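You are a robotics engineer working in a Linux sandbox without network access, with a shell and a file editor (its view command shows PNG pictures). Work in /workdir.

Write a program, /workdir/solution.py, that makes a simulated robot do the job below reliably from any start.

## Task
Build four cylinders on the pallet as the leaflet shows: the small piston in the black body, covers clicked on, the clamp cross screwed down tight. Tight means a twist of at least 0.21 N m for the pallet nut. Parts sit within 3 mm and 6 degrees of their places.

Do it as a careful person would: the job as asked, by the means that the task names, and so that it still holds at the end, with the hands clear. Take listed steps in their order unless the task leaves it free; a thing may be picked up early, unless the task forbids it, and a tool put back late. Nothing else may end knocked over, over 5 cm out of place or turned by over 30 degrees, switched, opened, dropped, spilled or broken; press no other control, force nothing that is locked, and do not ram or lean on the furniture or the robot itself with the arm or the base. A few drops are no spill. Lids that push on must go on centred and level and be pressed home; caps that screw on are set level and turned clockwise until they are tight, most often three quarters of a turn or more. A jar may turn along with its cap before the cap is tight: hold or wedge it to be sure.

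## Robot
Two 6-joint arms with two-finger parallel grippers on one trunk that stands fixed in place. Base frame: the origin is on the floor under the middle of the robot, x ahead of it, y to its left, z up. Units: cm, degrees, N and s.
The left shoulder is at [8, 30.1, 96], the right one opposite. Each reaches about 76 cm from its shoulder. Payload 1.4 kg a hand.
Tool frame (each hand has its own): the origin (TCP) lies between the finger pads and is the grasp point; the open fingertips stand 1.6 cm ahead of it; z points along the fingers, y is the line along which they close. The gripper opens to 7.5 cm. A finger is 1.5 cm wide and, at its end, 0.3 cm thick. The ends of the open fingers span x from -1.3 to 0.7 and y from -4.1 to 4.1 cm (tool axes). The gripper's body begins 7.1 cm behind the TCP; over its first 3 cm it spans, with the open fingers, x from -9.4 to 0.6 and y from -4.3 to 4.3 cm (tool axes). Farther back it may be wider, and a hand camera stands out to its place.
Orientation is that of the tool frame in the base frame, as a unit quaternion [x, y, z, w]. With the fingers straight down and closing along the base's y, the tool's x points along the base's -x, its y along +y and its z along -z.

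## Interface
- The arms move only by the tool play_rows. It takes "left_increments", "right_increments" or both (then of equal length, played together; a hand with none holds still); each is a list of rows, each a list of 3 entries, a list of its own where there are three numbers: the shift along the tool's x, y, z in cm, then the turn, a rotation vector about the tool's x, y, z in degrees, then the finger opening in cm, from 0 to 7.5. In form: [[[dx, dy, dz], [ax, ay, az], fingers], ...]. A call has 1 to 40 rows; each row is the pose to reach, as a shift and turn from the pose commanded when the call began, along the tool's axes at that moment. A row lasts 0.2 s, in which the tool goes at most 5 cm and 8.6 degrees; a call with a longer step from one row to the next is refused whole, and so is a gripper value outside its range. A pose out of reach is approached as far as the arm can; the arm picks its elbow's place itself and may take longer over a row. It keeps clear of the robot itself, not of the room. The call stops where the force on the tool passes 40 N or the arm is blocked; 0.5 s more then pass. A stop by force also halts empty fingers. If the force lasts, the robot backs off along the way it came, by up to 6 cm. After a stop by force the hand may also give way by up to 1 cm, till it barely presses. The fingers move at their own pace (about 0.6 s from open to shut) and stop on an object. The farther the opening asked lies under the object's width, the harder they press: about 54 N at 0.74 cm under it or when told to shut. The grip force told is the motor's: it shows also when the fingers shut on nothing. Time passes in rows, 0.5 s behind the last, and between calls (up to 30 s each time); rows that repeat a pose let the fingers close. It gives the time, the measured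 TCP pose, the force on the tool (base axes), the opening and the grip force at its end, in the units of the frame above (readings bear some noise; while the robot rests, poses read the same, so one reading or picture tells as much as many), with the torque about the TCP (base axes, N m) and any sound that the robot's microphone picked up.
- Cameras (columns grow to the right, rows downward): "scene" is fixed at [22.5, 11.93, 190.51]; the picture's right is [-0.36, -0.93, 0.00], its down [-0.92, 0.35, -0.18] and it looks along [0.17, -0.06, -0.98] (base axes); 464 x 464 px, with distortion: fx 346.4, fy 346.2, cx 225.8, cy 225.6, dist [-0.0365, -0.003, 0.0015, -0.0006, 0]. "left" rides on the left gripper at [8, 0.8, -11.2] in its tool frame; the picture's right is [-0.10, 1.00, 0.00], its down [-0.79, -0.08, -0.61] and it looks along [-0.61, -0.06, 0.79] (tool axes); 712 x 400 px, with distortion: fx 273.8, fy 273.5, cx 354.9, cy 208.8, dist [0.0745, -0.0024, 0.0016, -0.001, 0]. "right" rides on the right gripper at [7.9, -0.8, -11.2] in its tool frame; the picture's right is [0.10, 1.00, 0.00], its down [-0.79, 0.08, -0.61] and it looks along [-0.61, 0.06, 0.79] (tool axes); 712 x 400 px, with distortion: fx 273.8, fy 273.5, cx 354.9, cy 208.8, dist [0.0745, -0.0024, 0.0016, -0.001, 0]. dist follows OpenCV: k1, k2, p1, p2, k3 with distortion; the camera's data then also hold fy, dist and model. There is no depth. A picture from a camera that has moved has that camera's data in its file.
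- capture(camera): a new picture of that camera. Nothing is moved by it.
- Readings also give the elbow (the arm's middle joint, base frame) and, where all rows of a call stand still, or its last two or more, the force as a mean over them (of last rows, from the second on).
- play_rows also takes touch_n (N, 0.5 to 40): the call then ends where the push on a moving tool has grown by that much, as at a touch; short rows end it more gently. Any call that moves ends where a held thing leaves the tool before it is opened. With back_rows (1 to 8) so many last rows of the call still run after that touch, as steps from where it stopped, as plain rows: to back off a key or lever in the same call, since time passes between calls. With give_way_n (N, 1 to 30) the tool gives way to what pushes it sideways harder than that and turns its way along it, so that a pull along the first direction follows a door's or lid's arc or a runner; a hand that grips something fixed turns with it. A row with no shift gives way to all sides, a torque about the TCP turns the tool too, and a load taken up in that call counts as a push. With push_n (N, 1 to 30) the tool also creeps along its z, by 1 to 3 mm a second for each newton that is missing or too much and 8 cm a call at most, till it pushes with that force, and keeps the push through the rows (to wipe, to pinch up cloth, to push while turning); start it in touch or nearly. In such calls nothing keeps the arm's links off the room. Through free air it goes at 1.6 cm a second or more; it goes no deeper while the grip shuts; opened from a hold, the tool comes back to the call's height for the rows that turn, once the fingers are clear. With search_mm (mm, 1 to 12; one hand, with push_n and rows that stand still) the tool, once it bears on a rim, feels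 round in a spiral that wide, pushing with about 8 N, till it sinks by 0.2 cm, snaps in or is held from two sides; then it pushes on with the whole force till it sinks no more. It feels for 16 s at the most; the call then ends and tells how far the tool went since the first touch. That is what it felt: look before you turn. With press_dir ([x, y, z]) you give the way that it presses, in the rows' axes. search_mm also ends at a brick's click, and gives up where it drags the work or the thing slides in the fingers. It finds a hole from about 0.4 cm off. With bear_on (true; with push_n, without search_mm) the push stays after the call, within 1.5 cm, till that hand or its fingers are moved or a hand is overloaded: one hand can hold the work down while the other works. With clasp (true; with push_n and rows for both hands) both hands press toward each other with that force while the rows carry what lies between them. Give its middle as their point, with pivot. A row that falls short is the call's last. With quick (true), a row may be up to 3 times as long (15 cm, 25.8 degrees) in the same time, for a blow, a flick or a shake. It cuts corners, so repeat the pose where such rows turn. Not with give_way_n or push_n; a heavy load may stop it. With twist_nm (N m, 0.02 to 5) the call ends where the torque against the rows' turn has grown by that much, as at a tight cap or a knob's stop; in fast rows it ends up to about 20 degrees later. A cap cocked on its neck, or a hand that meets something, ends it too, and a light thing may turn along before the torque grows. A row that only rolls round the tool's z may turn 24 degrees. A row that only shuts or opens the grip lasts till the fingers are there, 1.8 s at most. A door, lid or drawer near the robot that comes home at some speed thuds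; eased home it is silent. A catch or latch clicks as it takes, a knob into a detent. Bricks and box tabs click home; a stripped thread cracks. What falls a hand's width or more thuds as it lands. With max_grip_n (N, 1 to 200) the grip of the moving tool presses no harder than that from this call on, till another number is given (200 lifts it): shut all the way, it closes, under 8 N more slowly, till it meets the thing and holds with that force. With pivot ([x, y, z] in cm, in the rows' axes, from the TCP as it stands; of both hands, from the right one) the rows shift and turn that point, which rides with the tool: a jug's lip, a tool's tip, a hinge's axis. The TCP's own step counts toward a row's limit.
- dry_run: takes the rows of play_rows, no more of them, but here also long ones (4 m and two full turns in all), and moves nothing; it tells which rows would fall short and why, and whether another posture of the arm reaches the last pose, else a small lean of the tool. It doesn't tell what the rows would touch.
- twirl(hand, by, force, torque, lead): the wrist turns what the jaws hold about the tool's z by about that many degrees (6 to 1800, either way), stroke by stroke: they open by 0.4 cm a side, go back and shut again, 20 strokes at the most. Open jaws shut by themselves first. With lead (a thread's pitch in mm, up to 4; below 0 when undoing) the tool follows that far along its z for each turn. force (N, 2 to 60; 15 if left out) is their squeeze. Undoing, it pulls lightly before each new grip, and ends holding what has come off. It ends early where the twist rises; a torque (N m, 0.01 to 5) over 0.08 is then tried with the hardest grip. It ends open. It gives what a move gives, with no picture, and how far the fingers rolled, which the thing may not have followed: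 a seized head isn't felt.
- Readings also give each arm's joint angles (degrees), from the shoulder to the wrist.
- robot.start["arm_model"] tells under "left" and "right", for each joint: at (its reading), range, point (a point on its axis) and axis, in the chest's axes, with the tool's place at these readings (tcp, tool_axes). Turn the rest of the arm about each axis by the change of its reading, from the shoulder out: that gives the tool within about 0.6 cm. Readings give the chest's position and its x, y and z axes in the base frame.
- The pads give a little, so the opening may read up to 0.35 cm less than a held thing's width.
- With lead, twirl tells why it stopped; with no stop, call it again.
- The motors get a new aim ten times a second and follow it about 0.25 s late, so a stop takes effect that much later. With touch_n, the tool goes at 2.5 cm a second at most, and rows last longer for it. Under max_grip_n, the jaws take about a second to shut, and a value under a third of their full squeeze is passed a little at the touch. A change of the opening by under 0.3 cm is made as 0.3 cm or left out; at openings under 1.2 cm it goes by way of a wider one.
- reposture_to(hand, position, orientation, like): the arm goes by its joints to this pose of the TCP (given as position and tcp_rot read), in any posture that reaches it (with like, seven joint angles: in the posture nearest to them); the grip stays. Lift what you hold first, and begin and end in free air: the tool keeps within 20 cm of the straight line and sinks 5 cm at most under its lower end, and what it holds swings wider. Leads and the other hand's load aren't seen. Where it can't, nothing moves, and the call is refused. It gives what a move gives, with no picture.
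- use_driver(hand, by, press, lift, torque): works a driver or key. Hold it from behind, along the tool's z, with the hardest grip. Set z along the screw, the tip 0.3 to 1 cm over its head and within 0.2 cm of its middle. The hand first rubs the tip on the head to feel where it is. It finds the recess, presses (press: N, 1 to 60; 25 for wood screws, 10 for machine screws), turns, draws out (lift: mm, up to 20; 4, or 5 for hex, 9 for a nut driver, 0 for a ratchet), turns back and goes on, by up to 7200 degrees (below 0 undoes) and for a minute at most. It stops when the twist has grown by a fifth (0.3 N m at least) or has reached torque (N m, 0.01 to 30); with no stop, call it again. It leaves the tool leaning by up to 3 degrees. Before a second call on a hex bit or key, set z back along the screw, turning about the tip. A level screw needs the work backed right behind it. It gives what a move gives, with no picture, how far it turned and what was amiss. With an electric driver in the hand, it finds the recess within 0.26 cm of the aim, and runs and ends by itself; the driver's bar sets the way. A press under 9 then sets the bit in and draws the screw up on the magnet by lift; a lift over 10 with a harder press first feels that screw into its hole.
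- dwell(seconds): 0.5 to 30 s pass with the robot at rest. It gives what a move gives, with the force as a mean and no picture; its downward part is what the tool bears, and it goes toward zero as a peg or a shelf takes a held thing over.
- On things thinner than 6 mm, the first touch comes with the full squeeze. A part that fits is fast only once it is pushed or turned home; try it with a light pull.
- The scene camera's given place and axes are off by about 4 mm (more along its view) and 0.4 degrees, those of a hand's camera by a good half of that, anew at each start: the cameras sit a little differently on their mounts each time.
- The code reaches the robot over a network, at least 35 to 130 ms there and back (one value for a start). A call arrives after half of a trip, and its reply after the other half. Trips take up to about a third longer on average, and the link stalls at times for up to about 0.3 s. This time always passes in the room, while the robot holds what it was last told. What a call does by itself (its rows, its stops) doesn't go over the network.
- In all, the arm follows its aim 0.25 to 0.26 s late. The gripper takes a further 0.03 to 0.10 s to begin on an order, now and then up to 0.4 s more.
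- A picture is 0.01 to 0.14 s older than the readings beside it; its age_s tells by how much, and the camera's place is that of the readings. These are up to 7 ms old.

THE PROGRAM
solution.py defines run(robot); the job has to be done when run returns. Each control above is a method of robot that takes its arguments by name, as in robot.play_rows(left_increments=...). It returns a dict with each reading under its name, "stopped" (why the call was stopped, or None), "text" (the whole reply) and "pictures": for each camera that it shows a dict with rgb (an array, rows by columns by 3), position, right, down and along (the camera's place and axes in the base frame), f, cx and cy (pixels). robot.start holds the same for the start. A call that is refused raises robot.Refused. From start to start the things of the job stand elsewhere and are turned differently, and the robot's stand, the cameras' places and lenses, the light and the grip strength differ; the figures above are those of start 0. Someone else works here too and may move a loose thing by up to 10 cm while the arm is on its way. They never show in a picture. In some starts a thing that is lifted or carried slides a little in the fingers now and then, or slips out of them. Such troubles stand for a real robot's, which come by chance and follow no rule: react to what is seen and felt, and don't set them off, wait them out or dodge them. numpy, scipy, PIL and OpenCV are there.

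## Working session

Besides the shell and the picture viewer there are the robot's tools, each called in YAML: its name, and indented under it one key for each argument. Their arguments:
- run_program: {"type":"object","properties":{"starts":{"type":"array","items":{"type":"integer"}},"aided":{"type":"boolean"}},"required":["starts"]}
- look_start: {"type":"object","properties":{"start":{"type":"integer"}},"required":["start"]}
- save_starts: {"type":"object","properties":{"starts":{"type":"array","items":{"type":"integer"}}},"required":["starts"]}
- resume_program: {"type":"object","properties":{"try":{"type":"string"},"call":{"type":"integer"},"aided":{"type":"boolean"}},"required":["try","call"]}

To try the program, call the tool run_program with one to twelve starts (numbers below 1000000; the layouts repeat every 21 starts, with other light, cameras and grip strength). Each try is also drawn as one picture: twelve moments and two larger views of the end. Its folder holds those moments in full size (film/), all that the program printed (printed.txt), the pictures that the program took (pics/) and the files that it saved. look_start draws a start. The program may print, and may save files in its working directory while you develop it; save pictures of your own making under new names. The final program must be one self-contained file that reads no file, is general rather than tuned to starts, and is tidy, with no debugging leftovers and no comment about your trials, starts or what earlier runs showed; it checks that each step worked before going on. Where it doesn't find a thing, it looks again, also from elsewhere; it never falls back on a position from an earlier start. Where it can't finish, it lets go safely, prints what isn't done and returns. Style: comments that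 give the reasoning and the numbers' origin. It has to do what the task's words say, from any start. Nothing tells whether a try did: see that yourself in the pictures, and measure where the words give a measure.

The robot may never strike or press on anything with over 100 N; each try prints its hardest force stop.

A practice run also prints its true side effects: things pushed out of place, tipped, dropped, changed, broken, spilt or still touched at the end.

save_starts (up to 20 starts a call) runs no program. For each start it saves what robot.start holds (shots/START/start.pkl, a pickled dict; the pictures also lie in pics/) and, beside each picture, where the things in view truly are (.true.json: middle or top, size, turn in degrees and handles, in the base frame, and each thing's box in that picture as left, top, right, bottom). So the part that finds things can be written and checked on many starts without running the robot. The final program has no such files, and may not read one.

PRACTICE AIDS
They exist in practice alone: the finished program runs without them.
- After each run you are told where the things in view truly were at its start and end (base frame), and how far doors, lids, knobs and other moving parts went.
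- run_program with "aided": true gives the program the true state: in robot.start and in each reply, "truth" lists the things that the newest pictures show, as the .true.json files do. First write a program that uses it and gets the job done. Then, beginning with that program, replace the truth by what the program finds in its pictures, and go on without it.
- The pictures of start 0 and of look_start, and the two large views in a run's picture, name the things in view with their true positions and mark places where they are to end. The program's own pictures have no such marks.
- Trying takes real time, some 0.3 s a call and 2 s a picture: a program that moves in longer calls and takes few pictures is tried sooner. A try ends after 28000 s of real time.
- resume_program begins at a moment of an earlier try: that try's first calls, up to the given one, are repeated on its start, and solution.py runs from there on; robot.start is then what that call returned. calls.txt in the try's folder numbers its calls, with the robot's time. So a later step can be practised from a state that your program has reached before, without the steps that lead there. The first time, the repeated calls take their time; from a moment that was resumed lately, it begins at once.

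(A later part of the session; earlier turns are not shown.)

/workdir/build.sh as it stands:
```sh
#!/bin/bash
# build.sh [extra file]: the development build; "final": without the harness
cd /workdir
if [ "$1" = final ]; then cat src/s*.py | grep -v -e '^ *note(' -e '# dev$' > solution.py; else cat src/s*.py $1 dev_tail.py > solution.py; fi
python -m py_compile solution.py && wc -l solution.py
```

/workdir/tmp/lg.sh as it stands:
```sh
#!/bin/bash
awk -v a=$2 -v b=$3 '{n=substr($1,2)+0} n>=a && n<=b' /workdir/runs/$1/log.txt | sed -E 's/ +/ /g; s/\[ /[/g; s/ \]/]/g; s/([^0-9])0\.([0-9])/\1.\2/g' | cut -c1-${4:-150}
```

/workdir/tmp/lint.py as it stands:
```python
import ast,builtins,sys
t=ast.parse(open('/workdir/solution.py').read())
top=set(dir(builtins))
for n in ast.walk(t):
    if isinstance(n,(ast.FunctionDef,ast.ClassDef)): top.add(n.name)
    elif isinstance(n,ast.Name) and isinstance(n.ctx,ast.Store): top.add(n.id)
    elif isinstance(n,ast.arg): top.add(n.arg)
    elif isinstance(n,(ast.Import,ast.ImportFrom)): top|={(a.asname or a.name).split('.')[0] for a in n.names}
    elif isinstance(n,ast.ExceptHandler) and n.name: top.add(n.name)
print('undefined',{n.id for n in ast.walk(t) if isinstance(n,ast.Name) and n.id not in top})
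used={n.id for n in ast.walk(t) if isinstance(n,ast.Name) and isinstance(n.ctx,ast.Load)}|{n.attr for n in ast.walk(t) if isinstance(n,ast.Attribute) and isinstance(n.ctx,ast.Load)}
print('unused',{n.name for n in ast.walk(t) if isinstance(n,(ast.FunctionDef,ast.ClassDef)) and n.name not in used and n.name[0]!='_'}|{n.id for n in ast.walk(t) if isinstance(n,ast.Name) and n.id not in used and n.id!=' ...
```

run_program:
  starts: [211,214,216,222,223,224,225,226,227,228,229,230]
  aided: true

```text
start 211: the program ran to its end; ended at 1033 s after 809 calls; force stops 0; side effects: none; picture: runs/030_start211/film.png
truly, at the start (base frame, cm): cylinder pallet middle [56.9, 26.0, 78.0], turned 94.0 degrees; cylinder body middle [44.6, 35.3, 75.6], turned 94.0 degrees; large piston middle [42.3, -32.3, 76.3], turned -118.0 degrees; return spring middle [33.7, -32.3, 74.8], turned 137.0 degrees; cylinder body middle [43.4, 22.6, 75.6], turned 54.0 degrees; small piston middle [41.3, 14.1, 76.3], turned 121.0 degrees; return spring middle [46.9, -0.9, 74.8], turned 4.0 degrees; cylinder body middle [62.5, 38.6, 75.6], turned 81.0 degrees; large piston middle [52.2, -42.8, 76.3], turned -156.0 degrees; return spring middle [39.6, -27.8, 74.8], turned 13.0 degrees; cylinder body middle [68.3, 4.4, 75.6], turned -68.0 degrees; large piston middle [44.3, -41.1, 76.3], turned -149.0 degrees; return spring middle [38.2, -35.4, 74.8], turned -87.0 degrees; clamp cross middle [62.0, -24.1, 75.1], turned -141.0 degrees; cylinder cover middle [49.8, 41.8, 74.7], turned 107.0 degrees; cylinder cover middle [43.0, -7.4, 74.7], turned -166.0 degrees
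truly, at the end (base frame, cm): cylinder pallet middle [56.5, 2.0, 79.0], turned -90.0 degrees; cylinder body middle [53.1, -1.4, 77.4], turned 83.0 degrees; large piston middle [53.1, -1.3, 78.5], turned -82.0 degrees; cylinder body middle [59.9, -1.4, 77.4], turned 76.0 degrees; small piston middle [59.9, -1.4, 78.5], turned 100.0 degrees; cylinder body middle [53.2, 5.4, 77.4], turned 42.0 degrees; large piston middle [60.0, 5.4, 78.5], turned -95.0 degrees; cylinder body middle [60.0, 5.4, 77.4], turned -102.0 degrees; large piston middle [53.2, 5.5, 78.5], turned -100.0 degrees; clamp cross middle [56.5, 2.0, 81.1], turned -91.0 degrees; cylinder cover middle [60.0, 5.4, 79.2], turned 48.0 degrees; cylinder cover middle [53.2, 5.4, 79.2], turned -147.0 degrees; cylinder cover middle [53.1, -1.4, 79.2], turned 19.0 degrees; cylinder cover middle [59.9, -1.4, 79.2], turned 117.0 degrees; pallet nut middle [56.5, 2.0, 83.5], turned 132.0 degrees; green patch lead middle [47.2, 63.0, 74.3]
The four cylinders are built: 4 clicks were heard, and the nut took 0.38 N m.
real 1564 cpu 79

start 214: the program ran to its end; ended at 940 s after 766 calls; force stops 0; side effects: none; picture: runs/030_start214/film.png
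truly, at the start (base frame, cm): cylinder pallet middle [60.0, 34.8, 78.0], turned 105.0 degrees; cylinder body middle [61.7, 53.5, 75.6], turned 37.0 degrees; large piston middle [71.9, -19.1, 76.3], turned -19.0 degrees; return spring middle [36.9, 23.5, 74.8], turned 81.0 degrees; cylinder body middle [39.5, 44.6, 75.6], turned -10.0 degrees; small piston middle [47.6, -6.1, 76.3], turned 97.0 degrees; return spring middle [39.8, -8.6, 74.8], turned -121.0 degrees; cylinder body middle [46.3, 36.1, 75.6], turned -79.0 degrees; large piston middle [38.7, 5.5, 76.3], turned -28.0 degrees; return spring middle [45.5, -20.3, 74.8], turned -109.0 degrees; cylinder body middle [50.3, 51.4, 75.6], turned 64.0 degrees; large piston middle [34.2, -8.7, 76.3], turned -50.0 degrees; return spring middle [54.7, -29.4, 74.8], turned -83.0 degrees; clamp cross middle [61.6, -6.7, 75.1], turned -115.0 degrees; cylinder cover middle [41.2, 16.5, 74.7], turned -50.0 degrees; cylinder cover middle [35.8, 35.8, 74.7], turned -121.0 degrees
truly, at the end (base frame, cm): cylinder pallet middle [56.5, 12.0, 79.0], turned -90.0 degrees; cylinder body middle [53.1, 8.6, 77.4], turned 5.0 degrees; large piston middle [53.2, 8.6, 78.5], turned 10.0 degrees; cylinder body middle [59.9, 8.5, 77.4], turned -66.0 degrees; large piston middle [53.2, 15.4, 78.5], turned -7.0 degrees; cylinder body middle [60.0, 15.3, 77.4], turned 52.0 degrees; large piston middle [60.0, 15.3, 78.5], turned -10.0 degrees; clamp cross middle [56.5, 11.9, 81.1], turned -91.0 degrees; cylinder cover middle [60.0, 15.3, 79.2], turned -26.0 degrees; cylinder cover middle [53.2, 15.4, 79.2], turned -147.0 degrees; cylinder cover middle [59.9, 8.5, 79.2], turned 5.0 degrees; cylinder cover middle [53.1, 8.6, 79.2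], turned 118.0 degrees; pallet nut middle [56.5, 12.0, 83.5], turned 163.0 degrees; yellow patch lead middle [39.0, 73.0, 74.3]; green patch lead middle [47.2, 73.0, 74.3]; green patch lead middle [55.4, 73.0, 74.3]
The four cylinders are built: 4 clicks were heard, and the nut took 0.44 N m.
real 1569 cpu 84

start 216: the program ran to its end; ended at 875 s after 718 calls; force stops 0; side effects: none; picture: runs/030_start216/film.png
truly, at the start (base frame, cm): cylinder pallet middle [67.1, 43.3, 78.0], turned 161.0 degrees; cylinder body middle [37.7, 55.0, 75.6], turned -166.0 degrees; large piston middle [47.6, -2.9, 76.3], turned -51.0 degrees; return spring middle [34.7, 16.7, 74.8], turned 40.0 degrees; cylinder body middle [68.9, 21.6, 75.6], turned 153.0 degrees; small piston middle [40.7, 4.3, 76.3], turned 150.0 degrees; return spring middle [39.0, -19.7, 74.8], turned -147.0 degrees; cylinder body middle [49.0, 30.0, 75.6], turned 13.0 degrees; large piston middle [34.7, -22.3, 76.3], turned 171.0 degrees; return spring middle [45.5, -11.6, 74.8], turned 48.0 degrees; cylinder body middle [42.6, 29.3, 75.6], turned -94.0 degrees; large piston middle [33.9, -6.1, 76.3], turned 109.0 degrees; return spring middle [35.1, 3.1, 74.8], turned -85.0 degrees; clamp cross middle [58.0, -7.4, 75.1], turned 124.0 degrees; cylinder cover middle [34.1, 21.9, 74.7], turned 91.0 degrees; cylinder cover middle [42.3, 10.3, 74.7], turned -84.0 degrees
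truly, at the end (base frame, cm): cylinder pallet middle [56.5, 12.0, 79.0], turned -90.0 degrees; cylinder body middle [53.1, 8.6, 77.4], turned 154.0 degrees; large piston middle [60.0, 15.3, 78.5], turned -26.0 degrees; cylinder body middle [59.9, 8.5, 77.4], turned 141.0 degrees; cylinder body middle [53.1, 15.4, 77.4], turned -11.0 degrees; large piston middle [53.1, 8.6, 78.5], turned -149.0 degrees; cylinder body middle [60.0, 15.3, 77.4], turned -74.0 degrees; large piston middle [53.1, 15.4, 78.5], turned 144.0 degrees; clamp cross middle [56.5, 12.0, 81.1], turned 179.0 degrees; cylinder cover middle [60.0, 15.3, 79.2], turned 110.0 degrees; cylinder cover middle [59.9, 8.5, 79.2], turned -79.0 degrees; cylinder cover middle [53.1, 15.4, 79.2], turned -72.0 degrees; cylinder cover middle [53.1, 8.6, 79.2], turned -177.0 degrees; pallet nut middle [56.5, 12.0, 83.5], turned 59.0 degrees; yellow patch lead middle [39.0, 73.0, 74.3]; green patch lead middle [47.2, 73.0, 74.3]
The four cylinders are built: 4 clicks were heard, and the nut took 0.36 N m.
real 1428 cpu 71

start 222: the program ran to its end; ended at 976 s after 706 calls; force stops 0; side effects: none; picture: runs/030_start222/film.png
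truly, at the start (base frame, cm): cylinder pallet middle [55.6, 41.3, 78.0], turned 94.0 degrees; cylinder body middle [50.7, 24.0, 75.6], turned -106.0 degrees; large piston middle [62.7, 0.5, 76.3], turned 15.0 degrees; return spring middle [39.1, 4.9, 74.8], turned 24.0 degrees; cylinder body middle [31.4, 4.9, 75.6], turned 62.0 degrees; small piston middle [31.8, -21.3, 76.3], turned 170.0 degrees; return spring middle [41.3, -42.3, 74.8], turned 157.0 degrees; cylinder body middle [33.8, 48.2, 75.6], turned 4.0 degrees; large piston middle [64.8, -24.3, 76.3], turned -19.0 degrees; return spring middle [45.4, -11.6, 74.8], turned -176.0 degrees; cylinder body middle [62.9, 9.8, 75.6], turned -175.0 degrees; large piston middle [42.4, -33.1, 76.3], turned -97.0 degrees; return spring middle [30.8, -13.9, 74.8], turned 107.0 degrees; clamp cross middle [54.6, -16.2, 75.1], turned 21.0 degrees; cylinder cover middle [38.9, 10.6, 74.7], turned 63.0 degrees; cylinder cover middle [31.7, -4.4, 74.7], turned 25.0 degrees
truly, at the end (base frame, cm): cylinder pallet middle [51.5, 2.0, 79.0], turned -90.0 degrees; cylinder body middle [54.9, 5.3, 77.4], turned -77.0 degrees; large piston middle [48.1, 5.4, 78.5], turned 9.0 degrees; cylinder body middle [54.9, -1.4, 77.4], turned 58.0 degrees; cylinder body middle [48.1, 5.4, 77.4], turned -62.0 degrees; large piston middle [48.1, -1.4, 78.5], turned 10.0 degrees; cylinder body middle [48.1, -1.4, 77.4], turned -161.0 degrees; large piston middle [54.9, 5.3, 78.5], turned -53.0 degrees; clamp cross middle [51.5, 2.0, 81.1], turned -1.0 degrees; cylinder cover middle [48.1, -1.4, 79.2], turned 47.0 degrees; cylinder cover middle [54.9, 5.3, 79.2], turned 89.0 degrees; cylinder cover middle [48.1, 5.4, 79.2], turned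 136.0 degrees; cylinder cover middle [54.9, -1.4, 79.2], turned -2.0 degrees; pallet nut middle [51.5, 2.0, 83.5], turned -103.0 degrees; yellow patch lead middle [34.0, 63.0, 74.3]; green patch lead middle [42.2, 63.0, 74.3]
The four cylinders are built: 4 clicks were heard, and the nut took 0.39 N m.
real 1425 cpu 77

start 223: the program ran to its end; ended at 889 s after 712 calls; force stops 0; side effects: none; picture: runs/030_start223/film.png
truly, at the start (base frame, cm): cylinder pallet middle [52.6, 34.4, 78.0], turned 154.0 degrees; cylinder body middle [29.2, 36.2, 75.6], turned -128.0 degrees; large piston middle [32.3, -33.4, 76.3], turned -7.0 degrees; return spring middle [57.4, -40.3, 74.8], turned -80.0 degrees; cylinder body middle [58.0, 7.1, 75.6], turned -97.0 degrees; small piston middle [41.0, -17.1, 76.3], turned -144.0 degrees; return spring middle [24.3, -12.2, 74.8], turned 124.0 degrees; cylinder body middle [35.8, 43.7, 75.6], turned 138.0 degrees; large piston middle [32.0, -3.1, 76.3], turned 159.0 degrees; return spring middle [29.7, -17.3, 74.8], turned -139.0 degrees; cylinder body middle [37.6, 23.9, 75.6], turned -60.0 degrees; large piston middle [29.2, -23.9, 76.3], turned 3.0 degrees; return spring middle [33.7, 8.2, 74.8], turned -161.0 degrees; clamp cross middle [55.5, -27.5, 75.1], turned -107.0 degrees; cylinder cover middle [22.2, 15.2, 74.7], turned -70.0 degrees; cylinder cover middle [52.9, -14.4, 74.7], turned -93.0 degrees
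truly, at the end (base frame, cm): cylinder pallet middle [46.5, 2.0, 79.0], turned -90.0 degrees; cylinder body middle [43.1, -1.5, 77.4], turned 166.0 degrees; large piston middle [43.1, -1.5, 78.5], turned 38.0 degrees; cylinder body middle [49.9, -1.5, 77.4], turned -109.0 degrees; small piston middle [49.9, -1.5, 78.5], turned -128.0 degrees; cylinder body middle [43.2, 5.4, 77.4], turned 77.0 degrees; large piston middle [50.0, 5.3, 78.5], turned 178.0 degrees; cylinder body middle [50.0, 5.3, 77.4], turned -31.0 degrees; large piston middle [43.2, 5.3, 78.5], turned 12.0 degrees; clamp cross middle [46.6, 1.9, 81.1], turned -90.0 degrees; cylinder cover middle [43.2, 5.4, 79.2], turned 143.0 degrees; cylinder cover middle [50.0, 5.3, 79.2], turned -75.0 degrees; cylinder cover middle [43.1, -1.5, 79.2], turned -23.0 degrees; cylinder cover middle [49.9, -1.5, 79.2], turned -142.0 degrees; pallet nut middle [46.5, 2.0, 83.5], turned 34.0 degrees; green patch lead middle [37.2, 63.0, 74.3]
The four cylinders are built: 4 clicks were heard, and the nut took 0.38 N m.
real 1478 cpu 79

start 224: the program ran to its end; ended at 913 s after 696 calls; force stops 0; side effects: none; picture: runs/030_start224/film.png
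truly, at the start (base frame, cm): cylinder pallet middle [48.0, 26.4, 78.0], turned 177.0 degrees; cylinder body middle [35.4, 38.8, 75.6], turned -7.0 degrees; large piston middle [34.7, 2.0, 76.3], turned 49.0 degrees; return spring middle [33.1, 13.2, 74.8], turned 65.0 degrees; cylinder body middle [29.4, 19.5, 75.6], turned -89.0 degrees; small piston middle [39.9, -35.6, 76.3], turned 67.0 degrees; return spring middle [52.7, -29.8, 74.8], turned 50.0 degrees; cylinder body middle [48.8, 44.5, 75.6], turned -147.0 degrees; large piston middle [27.9, -11.9, 76.3], turned -136.0 degrees; return spring middle [31.5, -7.2, 74.8], turned -176.0 degrees; cylinder body middle [37.9, 52.4, 75.6], turned 36.0 degrees; large piston middle [48.1, -23.6, 76.3], turned -37.0 degrees; return spring middle [43.9, -30.1, 74.8], turned -42.0 degrees; clamp cross middle [40.5, -12.2, 75.1], turned -163.0 degrees; cylinder cover middle [58.6, 8.6, 74.7], turned 102.0 degrees; cylinder cover middle [31.4, 31.6, 74.7], turned 43.0 degrees
truly, at the end (base frame, cm): cylinder pallet middle [46.5, 7.0, 79.0], turned -90.0 degrees; cylinder body middle [43.1, 3.6, 77.4], turned -23.0 degrees; large piston middle [50.0, 10.4, 78.5], turned 68.0 degrees; cylinder body middle [49.9, 3.5, 77.4], turned -69.0 degrees; small piston middle [49.8, 3.5, 78.5], turned 111.0 degrees; cylinder body middle [43.1, 10.4, 77.4], turned 163.0 degrees; large piston middle [43.1, 3.6, 78.5], turned -107.0 degrees; cylinder body middle [50.0, 10.4, 77.4], turned 11.0 degrees; large piston middle [43.1, 10.4, 78.5], turned -3.0 degrees; clamp cross middle [46.5, 7.0, 81.1], turned 179.0 degrees; cylinder cover middle [50.0, 10.4, 79.2], turned 126.0 degrees; cylinder cover middle [43.1, 10.4, 79.2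], turned -22.0 degrees; cylinder cover middle [43.1, 3.6, 79.2], turned 171.0 degrees; cylinder cover middle [49.9, 3.5, 79.2], turned 47.0 degrees; pallet nut middle [46.5, 7.0, 83.5], turned -126.0 degrees; green patch lead middle [37.2, 68.0, 74.3]
The four cylinders are built: 4 clicks were heard, and the nut took 0.38 N m.
real 1365 cpu 70

start 225: the program ran to its end; ended at 884 s after 694 calls; force stops 0; side effects: none; picture: runs/030_start225/film.png
truly, at the start (base frame, cm): cylinder pallet middle [54.1, 40.7, 78.0], turned -2.0 degrees; cylinder body middle [54.0, 25.5, 75.6], turned 136.0 degrees; large piston middle [65.6, 4.5, 76.3], turned 27.0 degrees; return spring middle [48.7, -35.7, 74.8], turned 11.0 degrees; cylinder body middle [33.6, 14.5, 75.6], turned 177.0 degrees; small piston middle [37.3, -7.8, 76.3], turned -154.0 degrees; return spring middle [32.6, -10.2, 74.8], turned 62.0 degrees; cylinder body middle [38.2, 33.2, 75.6], turned -121.0 degrees; large piston middle [55.3, -31.6, 76.3], turned -94.0 degrees; return spring middle [29.7, -41.4, 74.8], turned 141.0 degrees; cylinder body middle [37.7, 8.0, 75.6], turned -32.0 degrees; large piston middle [41.0, -15.6, 76.3], turned 57.0 degrees; return spring middle [50.5, -22.6, 74.8], turned -139.0 degrees; clamp cross middle [75.5, -25.6, 75.1], turned -52.0 degrees; cylinder cover middle [30.8, -22.0, 74.7], turned -105.0 degrees; cylinder cover middle [38.0, -2.3, 74.7], turned -69.0 degrees
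truly, at the end (base frame, cm): cylinder pallet middle [51.5, 2.0, 79.0], turned -90.0 degrees; cylinder body middle [48.1, -1.4, 77.4], turned 142.0 degrees; large piston middle [48.1, -1.3, 78.5], turned 6.0 degrees; cylinder body middle [54.9, -1.4, 77.4], turned -160.0 degrees; cylinder body middle [48.2, 5.5, 77.4], turned -156.0 degrees; large piston middle [48.2, 5.5, 78.5], turned -54.0 degrees; cylinder body middle [55.0, 5.4, 77.4], turned -82.0 degrees; large piston middle [55.0, 5.4, 78.5], turned 81.0 degrees; clamp cross middle [51.5, 2.1, 81.1], turned -1.0 degrees; cylinder cover middle [48.2, 5.5, 79.2], turned -71.0 degrees; cylinder cover middle [54.9, -1.4, 79.2], turned -60.0 degrees; cylinder cover middle [55.0, 5.4, 79.2], turned -70.0 degrees; cylinder cover middle [48.1, -1.4, 79.2], turned -72.0 degrees; pallet nut middle [51.5, 2.0, 83.5], turned -53.0 degrees; yellow patch lead middle [34.0, 63.0, 74.3]; green patch lead middle [42.2, 63.0, 74.3]
The four cylinders are built: 4 clicks were heard, and the nut took 0.39 N m.
real 1367 cpu 73

start 226: the program ran to its end; ended at 917 s after 680 calls; force stops 0; side effects: none; picture: runs/030_start226/film.png
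truly, at the start (base frame, cm): cylinder pallet middle [51.7, 25.1, 78.0], turned -99.0 degrees; cylinder body middle [39.3, 20.8, 75.6], turned -152.0 degrees; large piston middle [51.1, -17.9, 76.3], turned 37.0 degrees; return spring middle [32.8, -10.0, 74.8], turned -23.0 degrees; cylinder body middle [64.3, -3.6, 75.6], turned -168.0 degrees; small piston middle [63.6, -16.0, 76.3], turned 96.0 degrees; return spring middle [53.3, -29.3, 74.8], turned 74.0 degrees; cylinder body middle [32.3, 34.6, 75.6], turned 11.0 degrees; large piston middle [37.0, -39.6, 76.3], turned 112.0 degrees; return spring middle [64.1, -9.4, 74.8], turned -170.0 degrees; cylinder body middle [40.4, 10.9, 75.6], turned -37.0 degrees; large piston middle [70.1, -29.7, 76.3], turned -141.0 degrees; return spring middle [29.5, -26.2, 74.8], turned 111.0 degrees; clamp cross middle [59.5, -39.7, 75.1], turned 148.0 degrees; cylinder cover middle [60.3, 9.9, 74.7], turned -55.0 degrees; cylinder cover middle [37.8, 2.6, 74.7], turned 100.0 degrees
truly, at the end (base frame, cm): cylinder pallet middle [51.5, -3.0, 79.0], turned -90.0 degrees; cylinder body middle [54.9, 0.4, 77.4], turned 135.0 degrees; large piston middle [54.9, 0.4, 78.5], turned 52.0 degrees; cylinder body middle [54.9, -6.4, 77.4], turned -114.0 degrees; small piston middle [54.9, -6.4, 78.5], turned 106.0 degrees; cylinder body middle [48.2, 0.4, 77.4], turned -34.0 degrees; large piston middle [48.2, 0.4, 78.5], turned 167.0 degrees; cylinder body middle [48.1, -6.4, 77.4], turned -58.0 degrees; large piston middle [48.1, -6.4, 78.5], turned -111.0 degrees; clamp cross middle [51.6, -3.0, 81.1], turned 179.0 degrees; cylinder cover middle [48.1, -6.4, 79.2], turned -101.0 degrees; cylinder cover middle [54.9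, -6.4, 79.2], turned 45.0 degrees; cylinder cover middle [54.9, 0.4, 79.2], turned 67.0 degrees; cylinder cover middle [48.2, 0.4, 79.2], turned 55.0 degrees; pallet nut middle [51.5, -3.0, 83.5], turned -152.0 degrees; yellow patch lead middle [34.0, 58.0, 74.3]
The four cylinders are built: 4 clicks were heard, and the nut took 0.39 N m.
real 1405 cpu 67

start 227: the program ran to its end; ended at 923 s after 721 calls; force stops 0; side effects: none; picture: runs/030_start227/film.png
truly, at the start (base frame, cm): cylinder pallet middle [50.0, 37.1, 78.0], turned 118.0 degrees; cylinder body middle [35.0, 28.9, 75.6], turned -136.0 degrees; large piston middle [58.8, 13.6, 76.3], turned 51.0 degrees; return spring middle [25.9, -15.4, 74.8], turned 29.0 degrees; cylinder body middle [42.6, 22.8, 75.6], turned 174.0 degrees; small piston middle [32.4, -9.7, 76.3], turned -5.0 degrees; return spring middle [31.9, 6.0, 74.8], turned 67.0 degrees; cylinder body middle [23.6, 28.1, 75.6], turned 166.0 degrees; large piston middle [27.0, -9.5, 76.3], turned 68.0 degrees; return spring middle [43.6, -8.9, 74.8], turned 90.0 degrees; cylinder body middle [56.8, 20.9, 75.6], turned 48.0 degrees; large piston middle [36.0, -14.5, 76.3], turned -57.0 degrees; return spring middle [49.3, -8.4, 74.8], turned -151.0 degrees; clamp cross middle [42.6, -27.6, 75.1], turned 94.0 degrees; cylinder cover middle [32.1, 18.7, 74.7], turned 114.0 degrees; cylinder cover middle [28.0, 41.8, 74.7], turned -160.0 degrees
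truly, at the end (base frame, cm): cylinder pallet middle [46.5, 7.0, 79.0], turned -90.0 degrees; cylinder body middle [43.1, 3.6, 77.4], turned -140.0 degrees; large piston middle [43.1, 3.6, 78.5], turned 36.0 degrees; cylinder body middle [49.8, 3.6, 77.4], turned 148.0 degrees; small piston middle [49.8, 3.6, 78.5], turned 20.0 degrees; cylinder body middle [43.1, 10.4, 77.4], turned 71.0 degrees; large piston middle [49.9, 10.3, 78.5], turned 103.0 degrees; cylinder body middle [49.9, 10.3, 77.4], turned 73.0 degrees; large piston middle [43.1, 10.5, 78.5], turned -28.0 degrees; clamp cross middle [46.5, 7.0, 81.1], turned 89.0 degrees; cylinder cover middle [49.9, 10.3, 79.2], turned 134.0 degrees; cylinder cover middle [49.8, 3.6, 79.2], turned 124.0 degrees; cylinder cover middle [43.1, 10.4, 79.2], turned -54.0 degrees; cylinder cover middle [43.1, 3.6, 79.2], turned 83.0 degrees; pallet nut middle [46.5, 7.0, 83.5], turned 47.0 degrees
The four cylinders are built: 4 clicks were heard, and the nut took 0.45 N m.
real 1448 cpu 77

start 228: the program ran to its end; ended at 879 s after 649 calls; force stops 0; side effects: none; picture: runs/030_start228/film.png
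truly, at the start (base frame, cm): cylinder pallet middle [53.3, 28.3, 78.0], turned 91.0 degrees; cylinder body middle [40.1, 22.7, 75.6], turned 18.0 degrees; large piston middle [36.9, -10.5, 76.3], turned -7.0 degrees; return spring middle [35.5, 15.3, 74.8], turned 138.0 degrees; cylinder body middle [62.0, 12.6, 75.6], turned 41.0 degrees; small piston middle [38.6, 8.4, 76.3], turned -74.0 degrees; return spring middle [48.6, -10.3, 74.8], turned -3.0 degrees; cylinder body middle [61.1, 44.9, 75.6], turned -112.0 degrees; large piston middle [48.6, -6.2, 76.3], turned 21.0 degrees; return spring middle [33.9, -4.7, 74.8], turned -106.0 degrees; cylinder body middle [34.8, 39.5, 75.6], turned -164.0 degrees; large piston middle [56.7, -9.8, 76.3], turned -116.0 degrees; return spring middle [39.5, -27.2, 74.8], turned -111.0 degrees; clamp cross middle [57.8, -25.1, 75.1], turned -19.0 degrees; cylinder cover middle [33.0, -17.0, 74.7], turned 165.0 degrees; cylinder cover middle [46.1, -23.6, 74.7], turned -38.0 degrees
truly, at the end (base frame, cm): cylinder pallet middle [51.5, 7.0, 79.0], turned -90.0 degrees; cylinder body middle [48.0, 3.6, 77.4], turned 26.0 degrees; large piston middle [54.9, 10.3, 78.5], turned 28.0 degrees; cylinder body middle [54.8, 3.5, 77.4], turned 6.0 degrees; small piston middle [54.8, 3.6, 78.5], turned -69.0 degrees; cylinder body middle [48.2, 10.4, 77.4], turned -152.0 degrees; large piston middle [48.2, 10.4, 78.5], turned 36.0 degrees; cylinder body middle [54.9, 10.3, 77.4], turned -166.0 degrees; large piston middle [48.0, 3.6, 78.5], turned -102.0 degrees; clamp cross middle [51.5, 7.0, 81.1], turned -1.0 degrees; cylinder cover middle [54.9, 10.3, 79.2], turned -135.0 degrees; cylinder cover middle [48.0, 3.6, 79.2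], turned -9.0 degrees; cylinder cover middle [54.8, 3.5, 79.2], turned -7.0 degrees; cylinder cover middle [48.2, 10.4, 79.2], turned 42.0 degrees; pallet nut middle [51.5, 7.0, 83.5], turned 106.0 degrees; yellow patch lead middle [34.0, 68.0, 74.3]
The four cylinders are built: 4 clicks were heard, and the nut took 0.41 N m.
real 1316 cpu 68

start 229: the program ran to its end; ended at 964 s after 866 calls; force stops 0; side effects: none; picture: runs/030_start229/film.png
truly, at the start (base frame, cm): cylinder pallet middle [54.7, 48.5, 78.0], turned -55.0 degrees; cylinder body middle [56.0, 28.8, 75.6], turned 4.0 degrees; large piston middle [45.7, -15.8, 76.3], turned -25.0 degrees; return spring middle [54.7, -5.3, 74.8], turned -167.0 degrees; cylinder body middle [39.9, 26.6, 75.6], turned -72.0 degrees; small piston middle [45.2, -30.1, 76.3], turned 174.0 degrees; return spring middle [39.3, 12.1, 74.8], turned 178.0 degrees; cylinder body middle [30.9, 43.1, 75.6], turned 134.0 degrees; large piston middle [65.1, -20.8, 76.3], turned 160.0 degrees; return spring middle [65.0, -16.6, 74.8], turned 71.0 degrees; cylinder body middle [32.3, 9.0, 75.6], turned -174.0 degrees; large piston middle [39.8, -15.7, 76.3], turned -142.0 degrees; return spring middle [38.6, -29.7, 74.8], turned 108.0 degrees; clamp cross middle [54.1, -13.8, 75.1], turned 92.0 degrees; cylinder cover middle [35.1, 0.7, 74.7], turned 81.0 degrees; cylinder cover middle [33.0, -8.2, 74.7], turned 46.0 degrees
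truly, at the end (base frame, cm): cylinder pallet middle [51.5, 11.9, 79.0], turned -90.0 degrees; cylinder body middle [55.0, 15.3, 77.4], turned 23.0 degrees; large piston middle [48.2, 15.4, 78.5], turned 0.0 degrees; cylinder body middle [54.9, 8.6, 77.4], turned -92.0 degrees; small piston middle [54.9, 8.6, 78.5], turned -145.0 degrees; cylinder body middle [48.2, 15.4, 77.4], turned 79.0 degrees; large piston middle [48.1, 8.6, 78.5], turned -177.0 degrees; cylinder body middle [48.1, 8.6, 77.4], turned 169.0 degrees; clamp cross middle [51.5, 12.0, 81.1], turned 89.0 degrees; cylinder cover middle [55.0, 15.3, 79.2], turned 126.0 degrees; cylinder cover middle [54.9, 8.6, 79.2], turned 77.0 degrees; cylinder cover middle [48.1, 8.6, 79.2], turned -130.0 degrees; cylinder cover middle [48.2, 15.4, 79.2], turned -104.0 degrees; pallet nut middle [51.5, 11.9, 83.5], turned 38.0 degrees; yellow patch lead middle [34.0, 73.0, 74.3]; green patch lead middle [42.2, 73.0, 74.3]
The four cylinders are built: 4 clicks were heard, and the nut took 0.42 N m.
real 1454 cpu 75

start 230: the program ran to its end; ended at 881 s after 660 calls; force stops 0; side effects: none; picture: runs/030_start230/film.png
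truly, at the start (base frame, cm): cylinder pallet middle [60.2, 42.6, 78.0], turned 80.0 degrees; cylinder body middle [34.4, 45.0, 75.6], turned 141.0 degrees; large piston middle [42.3, -20.6, 76.3], turned -133.0 degrees; return spring middle [57.5, -27.2, 74.8], turned 127.0 degrees; cylinder body middle [58.8, 25.9, 75.6], turned -147.0 degrees; small piston middle [42.6, -25.5, 76.3], turned -134.0 degrees; return spring middle [30.4, -9.7, 74.8], turned 178.0 degrees; cylinder body middle [47.4, 31.2, 75.6], turned -134.0 degrees; large piston middle [57.8, -9.4, 76.3], turned -163.0 degrees; return spring middle [54.5, -17.0, 74.8], turned -158.0 degrees; cylinder body middle [30.5, 10.8, 75.6], turned 70.0 degrees; large piston middle [41.0, 7.8, 76.3], turned -81.0 degrees; return spring middle [56.2, -20.7, 74.8], turned -112.0 degrees; clamp cross middle [39.4, -10.6, 75.1], turned 115.0 degrees; cylinder cover middle [33.8, 0.8, 74.7], turned -77.0 degrees; cylinder cover middle [60.7, 18.6, 74.7], turned -152.0 degrees
truly, at the end (base frame, cm): cylinder pallet middle [51.5, 7.0, 79.0], turned -90.0 degrees; cylinder body middle [54.9, 10.4, 77.4], turned 130.0 degrees; large piston middle [48.1, 3.6, 78.5], turned -108.0 degrees; cylinder body middle [54.8, 3.5, 77.4], turned -172.0 degrees; small piston middle [54.8, 3.5, 78.5], turned -106.0 degrees; cylinder body middle [48.1, 10.4, 77.4], turned -164.0 degrees; large piston middle [48.1, 10.4, 78.5], turned -139.0 degrees; cylinder body middle [48.1, 3.6, 77.4], turned 50.0 degrees; large piston middle [54.9, 10.4, 78.5], turned -66.0 degrees; clamp cross middle [51.6, 7.0, 81.1], turned 180.0 degrees; cylinder cover middle [54.8, 3.5, 79.2], turned -64.0 degrees; cylinder cover middle [48.1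, 3.6, 79.2], turned -163.0 degrees; cylinder cover middle [54.9, 10.4, 79.2], turned -180.0 degrees; cylinder cover middle [48.1, 10.4, 79.2], turned -94.0 degrees; pallet nut middle [51.5, 7.0, 83.5], turned -175.0 degrees; yellow patch lead middle [34.0, 68.0, 74.3]
The four cylinders are built: 4 clicks were heard, and the nut took 0.39 N m.
real 1342 cpu 71
```

```bash
cd /workdir; cat > tmp/scan.sh <<'E'
#!/bin/bash
for r in /workdir/runs/$1_*; do echo "$(basename $r) hops $(grep -c ' HOP ' $r/log.txt) taken $(grep -c ' taken ' $r/log.txt) wiggles $(grep -c ' wiggle ' $r/log.txt) presses $(grep -c ' PRESS ' $r/log.txt) $(grep -E 'counts \[\(' $r/log.txt | cut -d' ' -f3-)"; grep -E 'FAILURE|STANCE|NOT SEEN|FALLEN |RECOVER|TROUBLE|THREAD|stopped' $r/log.txt | sed -E 's/ +/ /g; s/([0-9]\.[0-9]{2})[0-9]+/\1/g' | cut -c1-110 | sed 's/^/     /'; done
E
chmod +x tmp/scan.sh; tmp/scan.sh 030
```

```text
030_start211 hops 21 taken 21 wiggles 5 presses 4 
     [797 1020] l 11 rows [56.32 2.09 84.65] lag [0. 0. 0.] F [-0.6 1.2 -2.2] T [ 0.09 -0.08 -0.05] w 3.06 {'twist_
030_start214 hops 20 taken 20 wiggles 2 presses 4 counts [('spring', 5)]
     [754 927] l 14 rows [56.32 12.27 84.69] lag [0. 0. 0.] F [ 0.4 -0.3 1.8] T [ 0.1 -0.1 -0.02] w 3.08 {'twist_nm
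030_start216 hops 20 taken 20 wiggles 1 presses 4 
     [708 864] l 14 rows [55.7 11.9 85.07] lag [0. 0. 0.] F [ 1.2 -0.3 -0.6] T [ 0.1 -0.01 -0.03] w 3.06 {'twist_nm
030_start222 hops 20 taken 19 wiggles 4 presses 4 
     [694 962] l 14 rows [51.51 1.92 84.8 ] lag [0. 0. 0.] F [-0.6 -0.1 -0.6] T [ 0.21 0.08 -0.05] w 3.04 {'twist_n
030_start223 hops 22 taken 19 wiggles 2 presses 4 counts [('large piston', 2), ('spring', 5)]
     [291 271] STANCE 0.72 75.0 3.77
     [702 877] l 16 rows [46.15 2.67 84.81] lag [0. 0. 0.] F [-0.5 -1.2 0.2] T [-0.07 -0.22 -0.05] w 3.01 {'twist_n
030_start224 hops 19 taken 19 wiggles 3 presses 4 
     [685 899] l 17 rows [46.34 7.07 84.56] lag [0. 0. 0.] F [ 0. -1.5 0.9] T [ 0.07 -0.23 0. ] w 3.04 {'twist_nm':
030_start225 hops 20 taken 19 wiggles 2 presses 4 
     [682 872] l 14 rows [51.29 2.16 84.66] lag [0. 0. 0.] F [ 0.3 0. -1.4] T [ 0.17 0.14 -0.06] w 3.04 {'twist_nm'
030_start226 hops 19 taken 19 wiggles 2 presses 4 
     [668 904] r 14 rows [50.77 -3.33 84.81] lag [0. 0. 0.] F [-0.9 0.6 -0.8] T [0.1 0.09 0.02] w 3.07 {'twist_nm':
030_start227 hops 21 taken 19 wiggles 2 presses 4 
     [155 164] FAILURE the hand met something over the silver body
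     [708 908] l 16 rows [47.2 7.29 84.71] lag [0. 0. 0.] F [-0.5 0.1 0.3] T [ 0.02 -0.24 -0.06] w 3.06 {'twist_nm'
030_start228 hops 19 taken 19 wiggles 3 presses 4 
     [269 283] STANCE 0.70 75.4 0.56
     [637 864] l 17 rows [51. 6.94 84.69] lag [0. 0. 0.] F [ 0.1 -0.6 1. ] T [ 0.14 -0.09 0.01] w 3.02 {'twist_nm':
030_start229 hops 19 taken 19 wiggles 7 presses 4 
     [848 943] l 17 rows [52.06 12.12 84.62] lag [0. 0. 0.] F [-1. -0.1 -0.4] T [ 0.1 -0.29 -0.03] w 3.08 {'twist_n
030_start230 hops 19 taken 19 wiggles 4 presses 4 
     [648 868] l 17 rows [51.12 6.94 84.78] lag [0. 0. 0.] F [ 0.9 -0.6 1.4] T [ 0.05 0.1 -0.04] w 3.04 {'twist_nm'
```

```bash
cd /workdir; tmp/lg.sh 030_start227 146 175 260 | grep -v -e drift -e hold | head -40; grep -l "met something over" runs/02*/log.txt
```

```text
[146 148] l 4 rows [50.3 3.93 78.43] lag [.1 -.17 .31] F [2.3 -1.8 -1.] T [0. .07 -.01] w 3.9 
[146 148] down to .9600000000000001 [.07 .17 -.07]
[147 149] l 1 rows [50.23 3.85 78.37] lag [.17 -.09 .21] F [-.4 -1.9 -.2] T [.02 .03 -.03] w 3.9 
[147 149] down to .8 [-.01 .09 .03]
[148 150] l 1 rows [50.26 3.86 78.46] lag [.14 -.1 .12] F [-.3 .6 1.] T [.01 -.02 -.01] w 4.98 
[149 152] l 5 rows [50.43 3.93 81.71] lag [0. -.06 .53] F [3. -1.4 -.9] T [0. .02 .02] w 4.98 
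[150 152] look shift [-.03 -.15 .03] [-.07 -.01 -.09] basepl:.97/117 clampc:.86/101 cover:1.00/5 nut:.87/54 largep:.88/63 spring:.99/18 spring:.74/18 redbod:.96/77 blackb:.82/74 pallet:.95/419
[150 152] stands black body [-.04 .13 -0.] lean .4
[150 152] HOP silver body [24.9 29.08] right cost 1.1 tilt 35 yaw 80 Grip lean 0 to 0 [43.85 10.67 75.8] True
[151 156] l 16 rows [33.51 42.8 96.86] lag [-.31 -.13 .15] F [1.6 .5 .3] T [-.01 .01 .03] w 4.98 
[152 162] r 27 rows [24.85 28.76 81.64] lag [-.01 .02 -.49] F [.2 .8 .5] T [-.05 0. -.01] w 5.79 
[154 162] look shift [0. -.04 -.02] [-.04 .01 -.01] cover:.94/49 silver:.87/71 redbod:1.00/67
[154 162] gap 1.4 miss [-.01 -.04 4.97]
[155 164] r 4 rows [24.83 28.78 80.48] lag [0. 0. 0.] F [.2 -.9 1.3] T [-.03 .02 -.03] w 5.79 ["right hand out of reach, approached as far as the arm can: row 2 (row 2: the arm would meet the robot's body; short by 1.2 cm and .0 degrees)"]
[155 164] FAILURE the hand met something over the silver body
[156 165] r 1 rows [24.79 28.73 80.32] lag [.03 .05 .17] F [1.9 6.1 -.4] T [-.07 .02 .01] w 6.39 
[157 166] r 4 rows [24.91 28.48 82.37] lag [-.12 .21 .98] F [-2.7 -5.5 -1.2] T [.03 -.04 -.02] w 6.39 
[157 166] HOP silver body [24.92 29.08] left cost .6 tilt 25 yaw 75 Grip lean 0 to 0 [43.85 10.67 75.8] True
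[158 172] r 25 rows [33.24 -42.8 96.52] lag [-.04 .13 .49] F [.8 -1.3 1.1] T [-.05 -.04 .05] w 6.39 
[159 176] l 15 rows [24.9 28.77 81.29] lag [-.04 .1 -.11] F [-.7 -1.5 1.] T [-.01 0. .06] w 5.79 
[160 176] look shift [-0. -.02 -0.] [-.02 .04 -.02] cover:.83/25 cover:.88/50 silver:.85/72 redbod:.99/63
[160 176] gap 1.4 miss [-.02 -.12 4.61]
[161 177] l 4 rows [24.94 28.91 77.13] lag [-.06 .08 -.07] F [-.8 -.3 .7] T [-.01 .03 0.] w 5.79 
[162 178] l 1 rows [24.94 28.92 76.6] lag [-.08 .04 .01] F [.7 -.3 1.2] T [-.01 .07 .02] w 5.79 
[163 178] look shift [-.03 .02 -0.] [-.01 .03 .02] cover:.49/34 cover:.79/55 silver:.88/88 redbod:.99/68
[163 178] looked for ['cover'] new []
[163 178] gap 1.4 miss [-0. .07 -.07]
[164 180] l 1 rows [25.04 28.98 76.58] lag [-.2 .01 .04] F [.1 -.1 2.9] T [-.04 -.08 .02] w 3.9 
[164 180] taken silver body width 3.9 off [.25 .09 .74]
[165 181] l 2 rows [24.82 28.99 77.58] lag [.14 .02 .19] F [.6 -.4 -1.3] T [.01 0. 0.] w 3.9 
[166 181] look shift [-.01 .02 -0.] [-.01 -0. .02] *silver:.85/61 cover:.53/32 cover:.83/53 redbod:.95/68
[166 181] looked for ['cover'] new []
[167 186] l 19 rows [43.73 10.79 81.06] lag [0. -.06 -0.] F [.2 0. -.8] T [0. .03 .03] w 3.9 
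[168 186] look shift [.07 .08 .02] [-.02 .01 .09] *silver:.90/60 basepl:.98/224 clampc:1.00/38 cover:1.00/22 nut:.90/50 largep:.85/28 spring:.92/15 spring:.89/14 redbod:.93/14 blackb:.98/7 pallet:.94/477
[168 186] looked for ['cover'] new []
[169 187] l 2 rows [43.87 10.82 80.65] lag [-.14 -.16 -.14] F [.3 .4 -.5] T [.03 .03 0.] w 3.9 
[170 188] l 2 rows [43.71 10.73 79.92] lag [-.13 -.16 .01] F [-.4 -.5 .2] T [.04 .03 -.02] w 3.9 
[171 188] look shift [.02 0. .01] [-.03 .01 .01] *silver:.96/57 basepl:.98/230 clampc:1.00/39 cover:.94/16 nut:.85/50 largep:.87/23 spring:.89/15 spring:.91/14 redbod:.97/21 blackb:1.00/6 pallet:.94/465
[171 188] looked for ['cover'] new []
[172 190] l 1 rows [43.57 10.66 79.72] lag [.02 -.09 0.] F [2.1 -1.4 -1.3] T [.02 .02 .02] w 3.9 
runs/027_start80/log.txt
```

```bash
cd /workdir && ./build.sh final && python tmp/lint.py; wc -l solution.py; awk 'length>120' solution.py | head; grep -n "note(\|# dev" solution.py | head; diff runs/sol028.py solution.py | head -200
```

```text
2781 solution.py
undefined set()
unused {'run'}
2781 solution.py
113a114,115
>         # Up to this height its edges lie in the dark, and aren't looked for.
>         self.dark = -np.inf
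151c153,155
<         return [np.concatenate(column) for column in zip(*found)]
---
>         points, along, number = [np.concatenate(column) for column in zip(*found)]
>         lit = points[:, 2] > self.dark
>         return points[lit], along[lit], number[lit]
261c265,266
<         self.close_up = shape
---
>         # Its looks in the fingers, and in its seat.
>         self.close_up = self.sunk = shape
353a359,361
>     # The bore is too dark to show the head and the lower half of the rod.
>     kind.sunk = copy.copy(shape)
>     kind.sunk.dark = 2.2
948c956
<     def fit(self, kind, at, doubt, reaches, search=0):
---
>     def fit(self, shape, at, doubt, reaches, search=0):
951c959
<         return Fit(self.picture, [(kind.shape, self.to_camera @ at)], doubt, self.room, self.hand, reaches, search)
---
>         return Fit(self.picture, [(shape, self.to_camera @ at)], doubt, self.room, self.hand, reaches, search)
1002,1004c1010,1020
< def landing_spread(at):
<     """How far a part may lie from a guessed pose (cm, degrees).  An upright one is held so by what it stands on."""
<     return (0.15, 1.5) if lean_of(at) < 3 else (0.3, 8.0)
---
> def lying_ways(at, middle, step):
>     """The poses of a round part on its side, every so many degrees, that leave the middle of its axis where it is."""
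>     return [pose(carry(at, UP * middle), turn(UP * yaw) @ turn([0, 90, 0])) @ pose(-UP * middle)
>             for yaw in range(0, 180, step)]
> 
> 
> def landed(searches, kind, at):
>     """The fit of a part that has fallen into its seat at about this pose.  An upright one is held so by what it stands
>     on, and the head of a piston that leans a little is held by the bore."""
>     spread = (0.15, 1.5) if lean_of(at) < 3 else (0.1, 8.0) if lean_of(at) < 30 else (0.3, 8.0)
>     return LooseFit(searches, kind, at, spread, kind.sunk)
1011,1012c1027,1028
<     def __init__(self, searches, kind, at, spread=(0.7, 10.0)):
<         doubt = np.diag(np.repeat(spread, 3) ** 2)
---
>     def __init__(self, searches, kind, at, spread=(0.7, 10.0), shape=None):
>         doubt, shape = np.diag(np.repeat(spread, 3) ** 2), shape or kind.shape
1016c1032
<             fit = search.fit(kind, at, doubt, reaches, int(min(pixels, 16)) if pixels > 5 else 0)
---
>             fit = search.fit(shape, at, doubt, reaches, int(min(pixels, 16)) if pixels > 5 else 0)
1022c1038
<             fit = search.fit(kind, at, np.diag(np.repeat([0.02, 0.3], 3) ** 2), (2,))
---
>             fit = search.fit(shape, at, np.diag(np.repeat([0.02, 0.3], 3) ** 2), (2,))
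1158,1159c1174,1176
<         self.forget(thing)
<         self.dropped.append(thing.kind)
---
>         if thing in self.things:
>             self.forget(thing)
>             self.dropped.append(thing.kind)
1229c1246
<         solids = [(t.kind.shape, to_camera @ t.at) for t in things]
---
>         solids = [(t.kind.sunk if t.placed else t.kind.shape, to_camera @ t.at) for t in things]
1427,1428c1444,1448
<         fits = [LooseFit(searches, kind, at) for at in likely]
<         fits += [LooseFit(searches, kind, at, landing_spread(at)) for at in [*seats, *guesses]]
---
>         if kind in BODIES.values():
>             # A body is nearly as long as it is wide, so its colours don't tell which way it lies.
>             likely += [way for at in guesses for way in lying_ways(at, BODY_TOP / 2, 20)]
>         fits = [LooseFit(searches, kind, at) for at in likely] + [landed(searches, kind, at) for at in seats]
>         fits += [LooseFit(searches, kind, at, (0.3, 8.0)) for at in guesses]
1440,1441c1460
<             ways = [np.eye(3)] + [turn(UP * yaw) @ turn([0, 90, 0]) for yaw in range(0, 180, 6)]
<             poses = [pose(carry(best.at, UP * 0.75), axes) @ pose(-UP * 0.75) for axes in ways]
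---
>             poses = [pose(carry(best.at, UP * 0.75) - UP * 0.75)] + lying_ways(best.at, 0.75, 6)
1478,1479d1496
<     columns = kind.columns[::1 + len(kind.columns) // 40]
<     points = np.concatenate([ring(r, z, 8) + [x, y, 0] for x, y, r, top in columns for z in (0, top)])
1481c1498,1501
<         points = np.r_[points[::7], frame_points(7.9, 6.2, 0)]
---
>         # At 1.3 cm from each other, the points let no rod pass between them unnoticed.
>         points = np.array([(x, y, 0) for x in np.linspace(-7.9, 7.9, 13) for y in np.linspace(-6.2, 6.2, 11)])
>     else:
>         points = np.concatenate([ring(r, z, 8) + [x, y, 0] for x, y, r, top in kind.columns for z in (0, top)])
1926c1946,1947
<             fits = room.clearance(poses, points) > (1.0 if kind.period else 2.2)
---
>             # That leaves room for the open fingers, and for the centimetre by which a long move may miss.
>             fits = room.clearance(poses, points) > 2.2
2464c2485
<             if thing.kind in PISTONS and not home:
---
>             if thing.kind in PISTONS and not (home and convincing(thing.kind, view.shares[thing], view.counts[thing])):
2474,2475c2495
<         fits = [LooseFit(searches, piston.kind, at, landing_spread(at)) for at in seat.landings()]
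<         best = max(fits, key=LooseFit.merit)
---
>         best = max((landed(searches, piston.kind, at) for at in seat.landings()), key=LooseFit.merit)
2514,2519c2534,2541
<                 helped = self.straighten(thing, seat)
<             else:
<                 thing.at[2, 3] = max(at[2, 3], home)
<                 # Covers snap at 15 to 25 N; whatever else hangs needs only a nudge.
<                 helped = self.press(thing, (12, 16, 20, 24, 28) if kind is COVER else (4 + 3 * attempt,))
<             if not helped:
---
>                 if self.straighten(thing, seat):
>                     continue
>                 # It may not stand as it seemed to.  No other one must come before it has been looked for anew.
>                 self.world.drop(thing)
>                 return False
>             thing.at[2, 3] = max(at[2, 3], home)
>             # Covers snap at 15 to 25 N; whatever else hangs needs only a nudge.
>             if not self.press(thing, (12, 16, 20, 24, 28) if kind is COVER else (4 + 3 * attempt,)):
```

```bash
cd /workdir && cp solution.py runs/sol031.py && rm -rf old/src_ctx15 && cp -r src old/src_ctx15 && ls runs | tail -5
```

```text
sol027.py
sol028.py
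sol029.py
sol030.py
sol031.py
```

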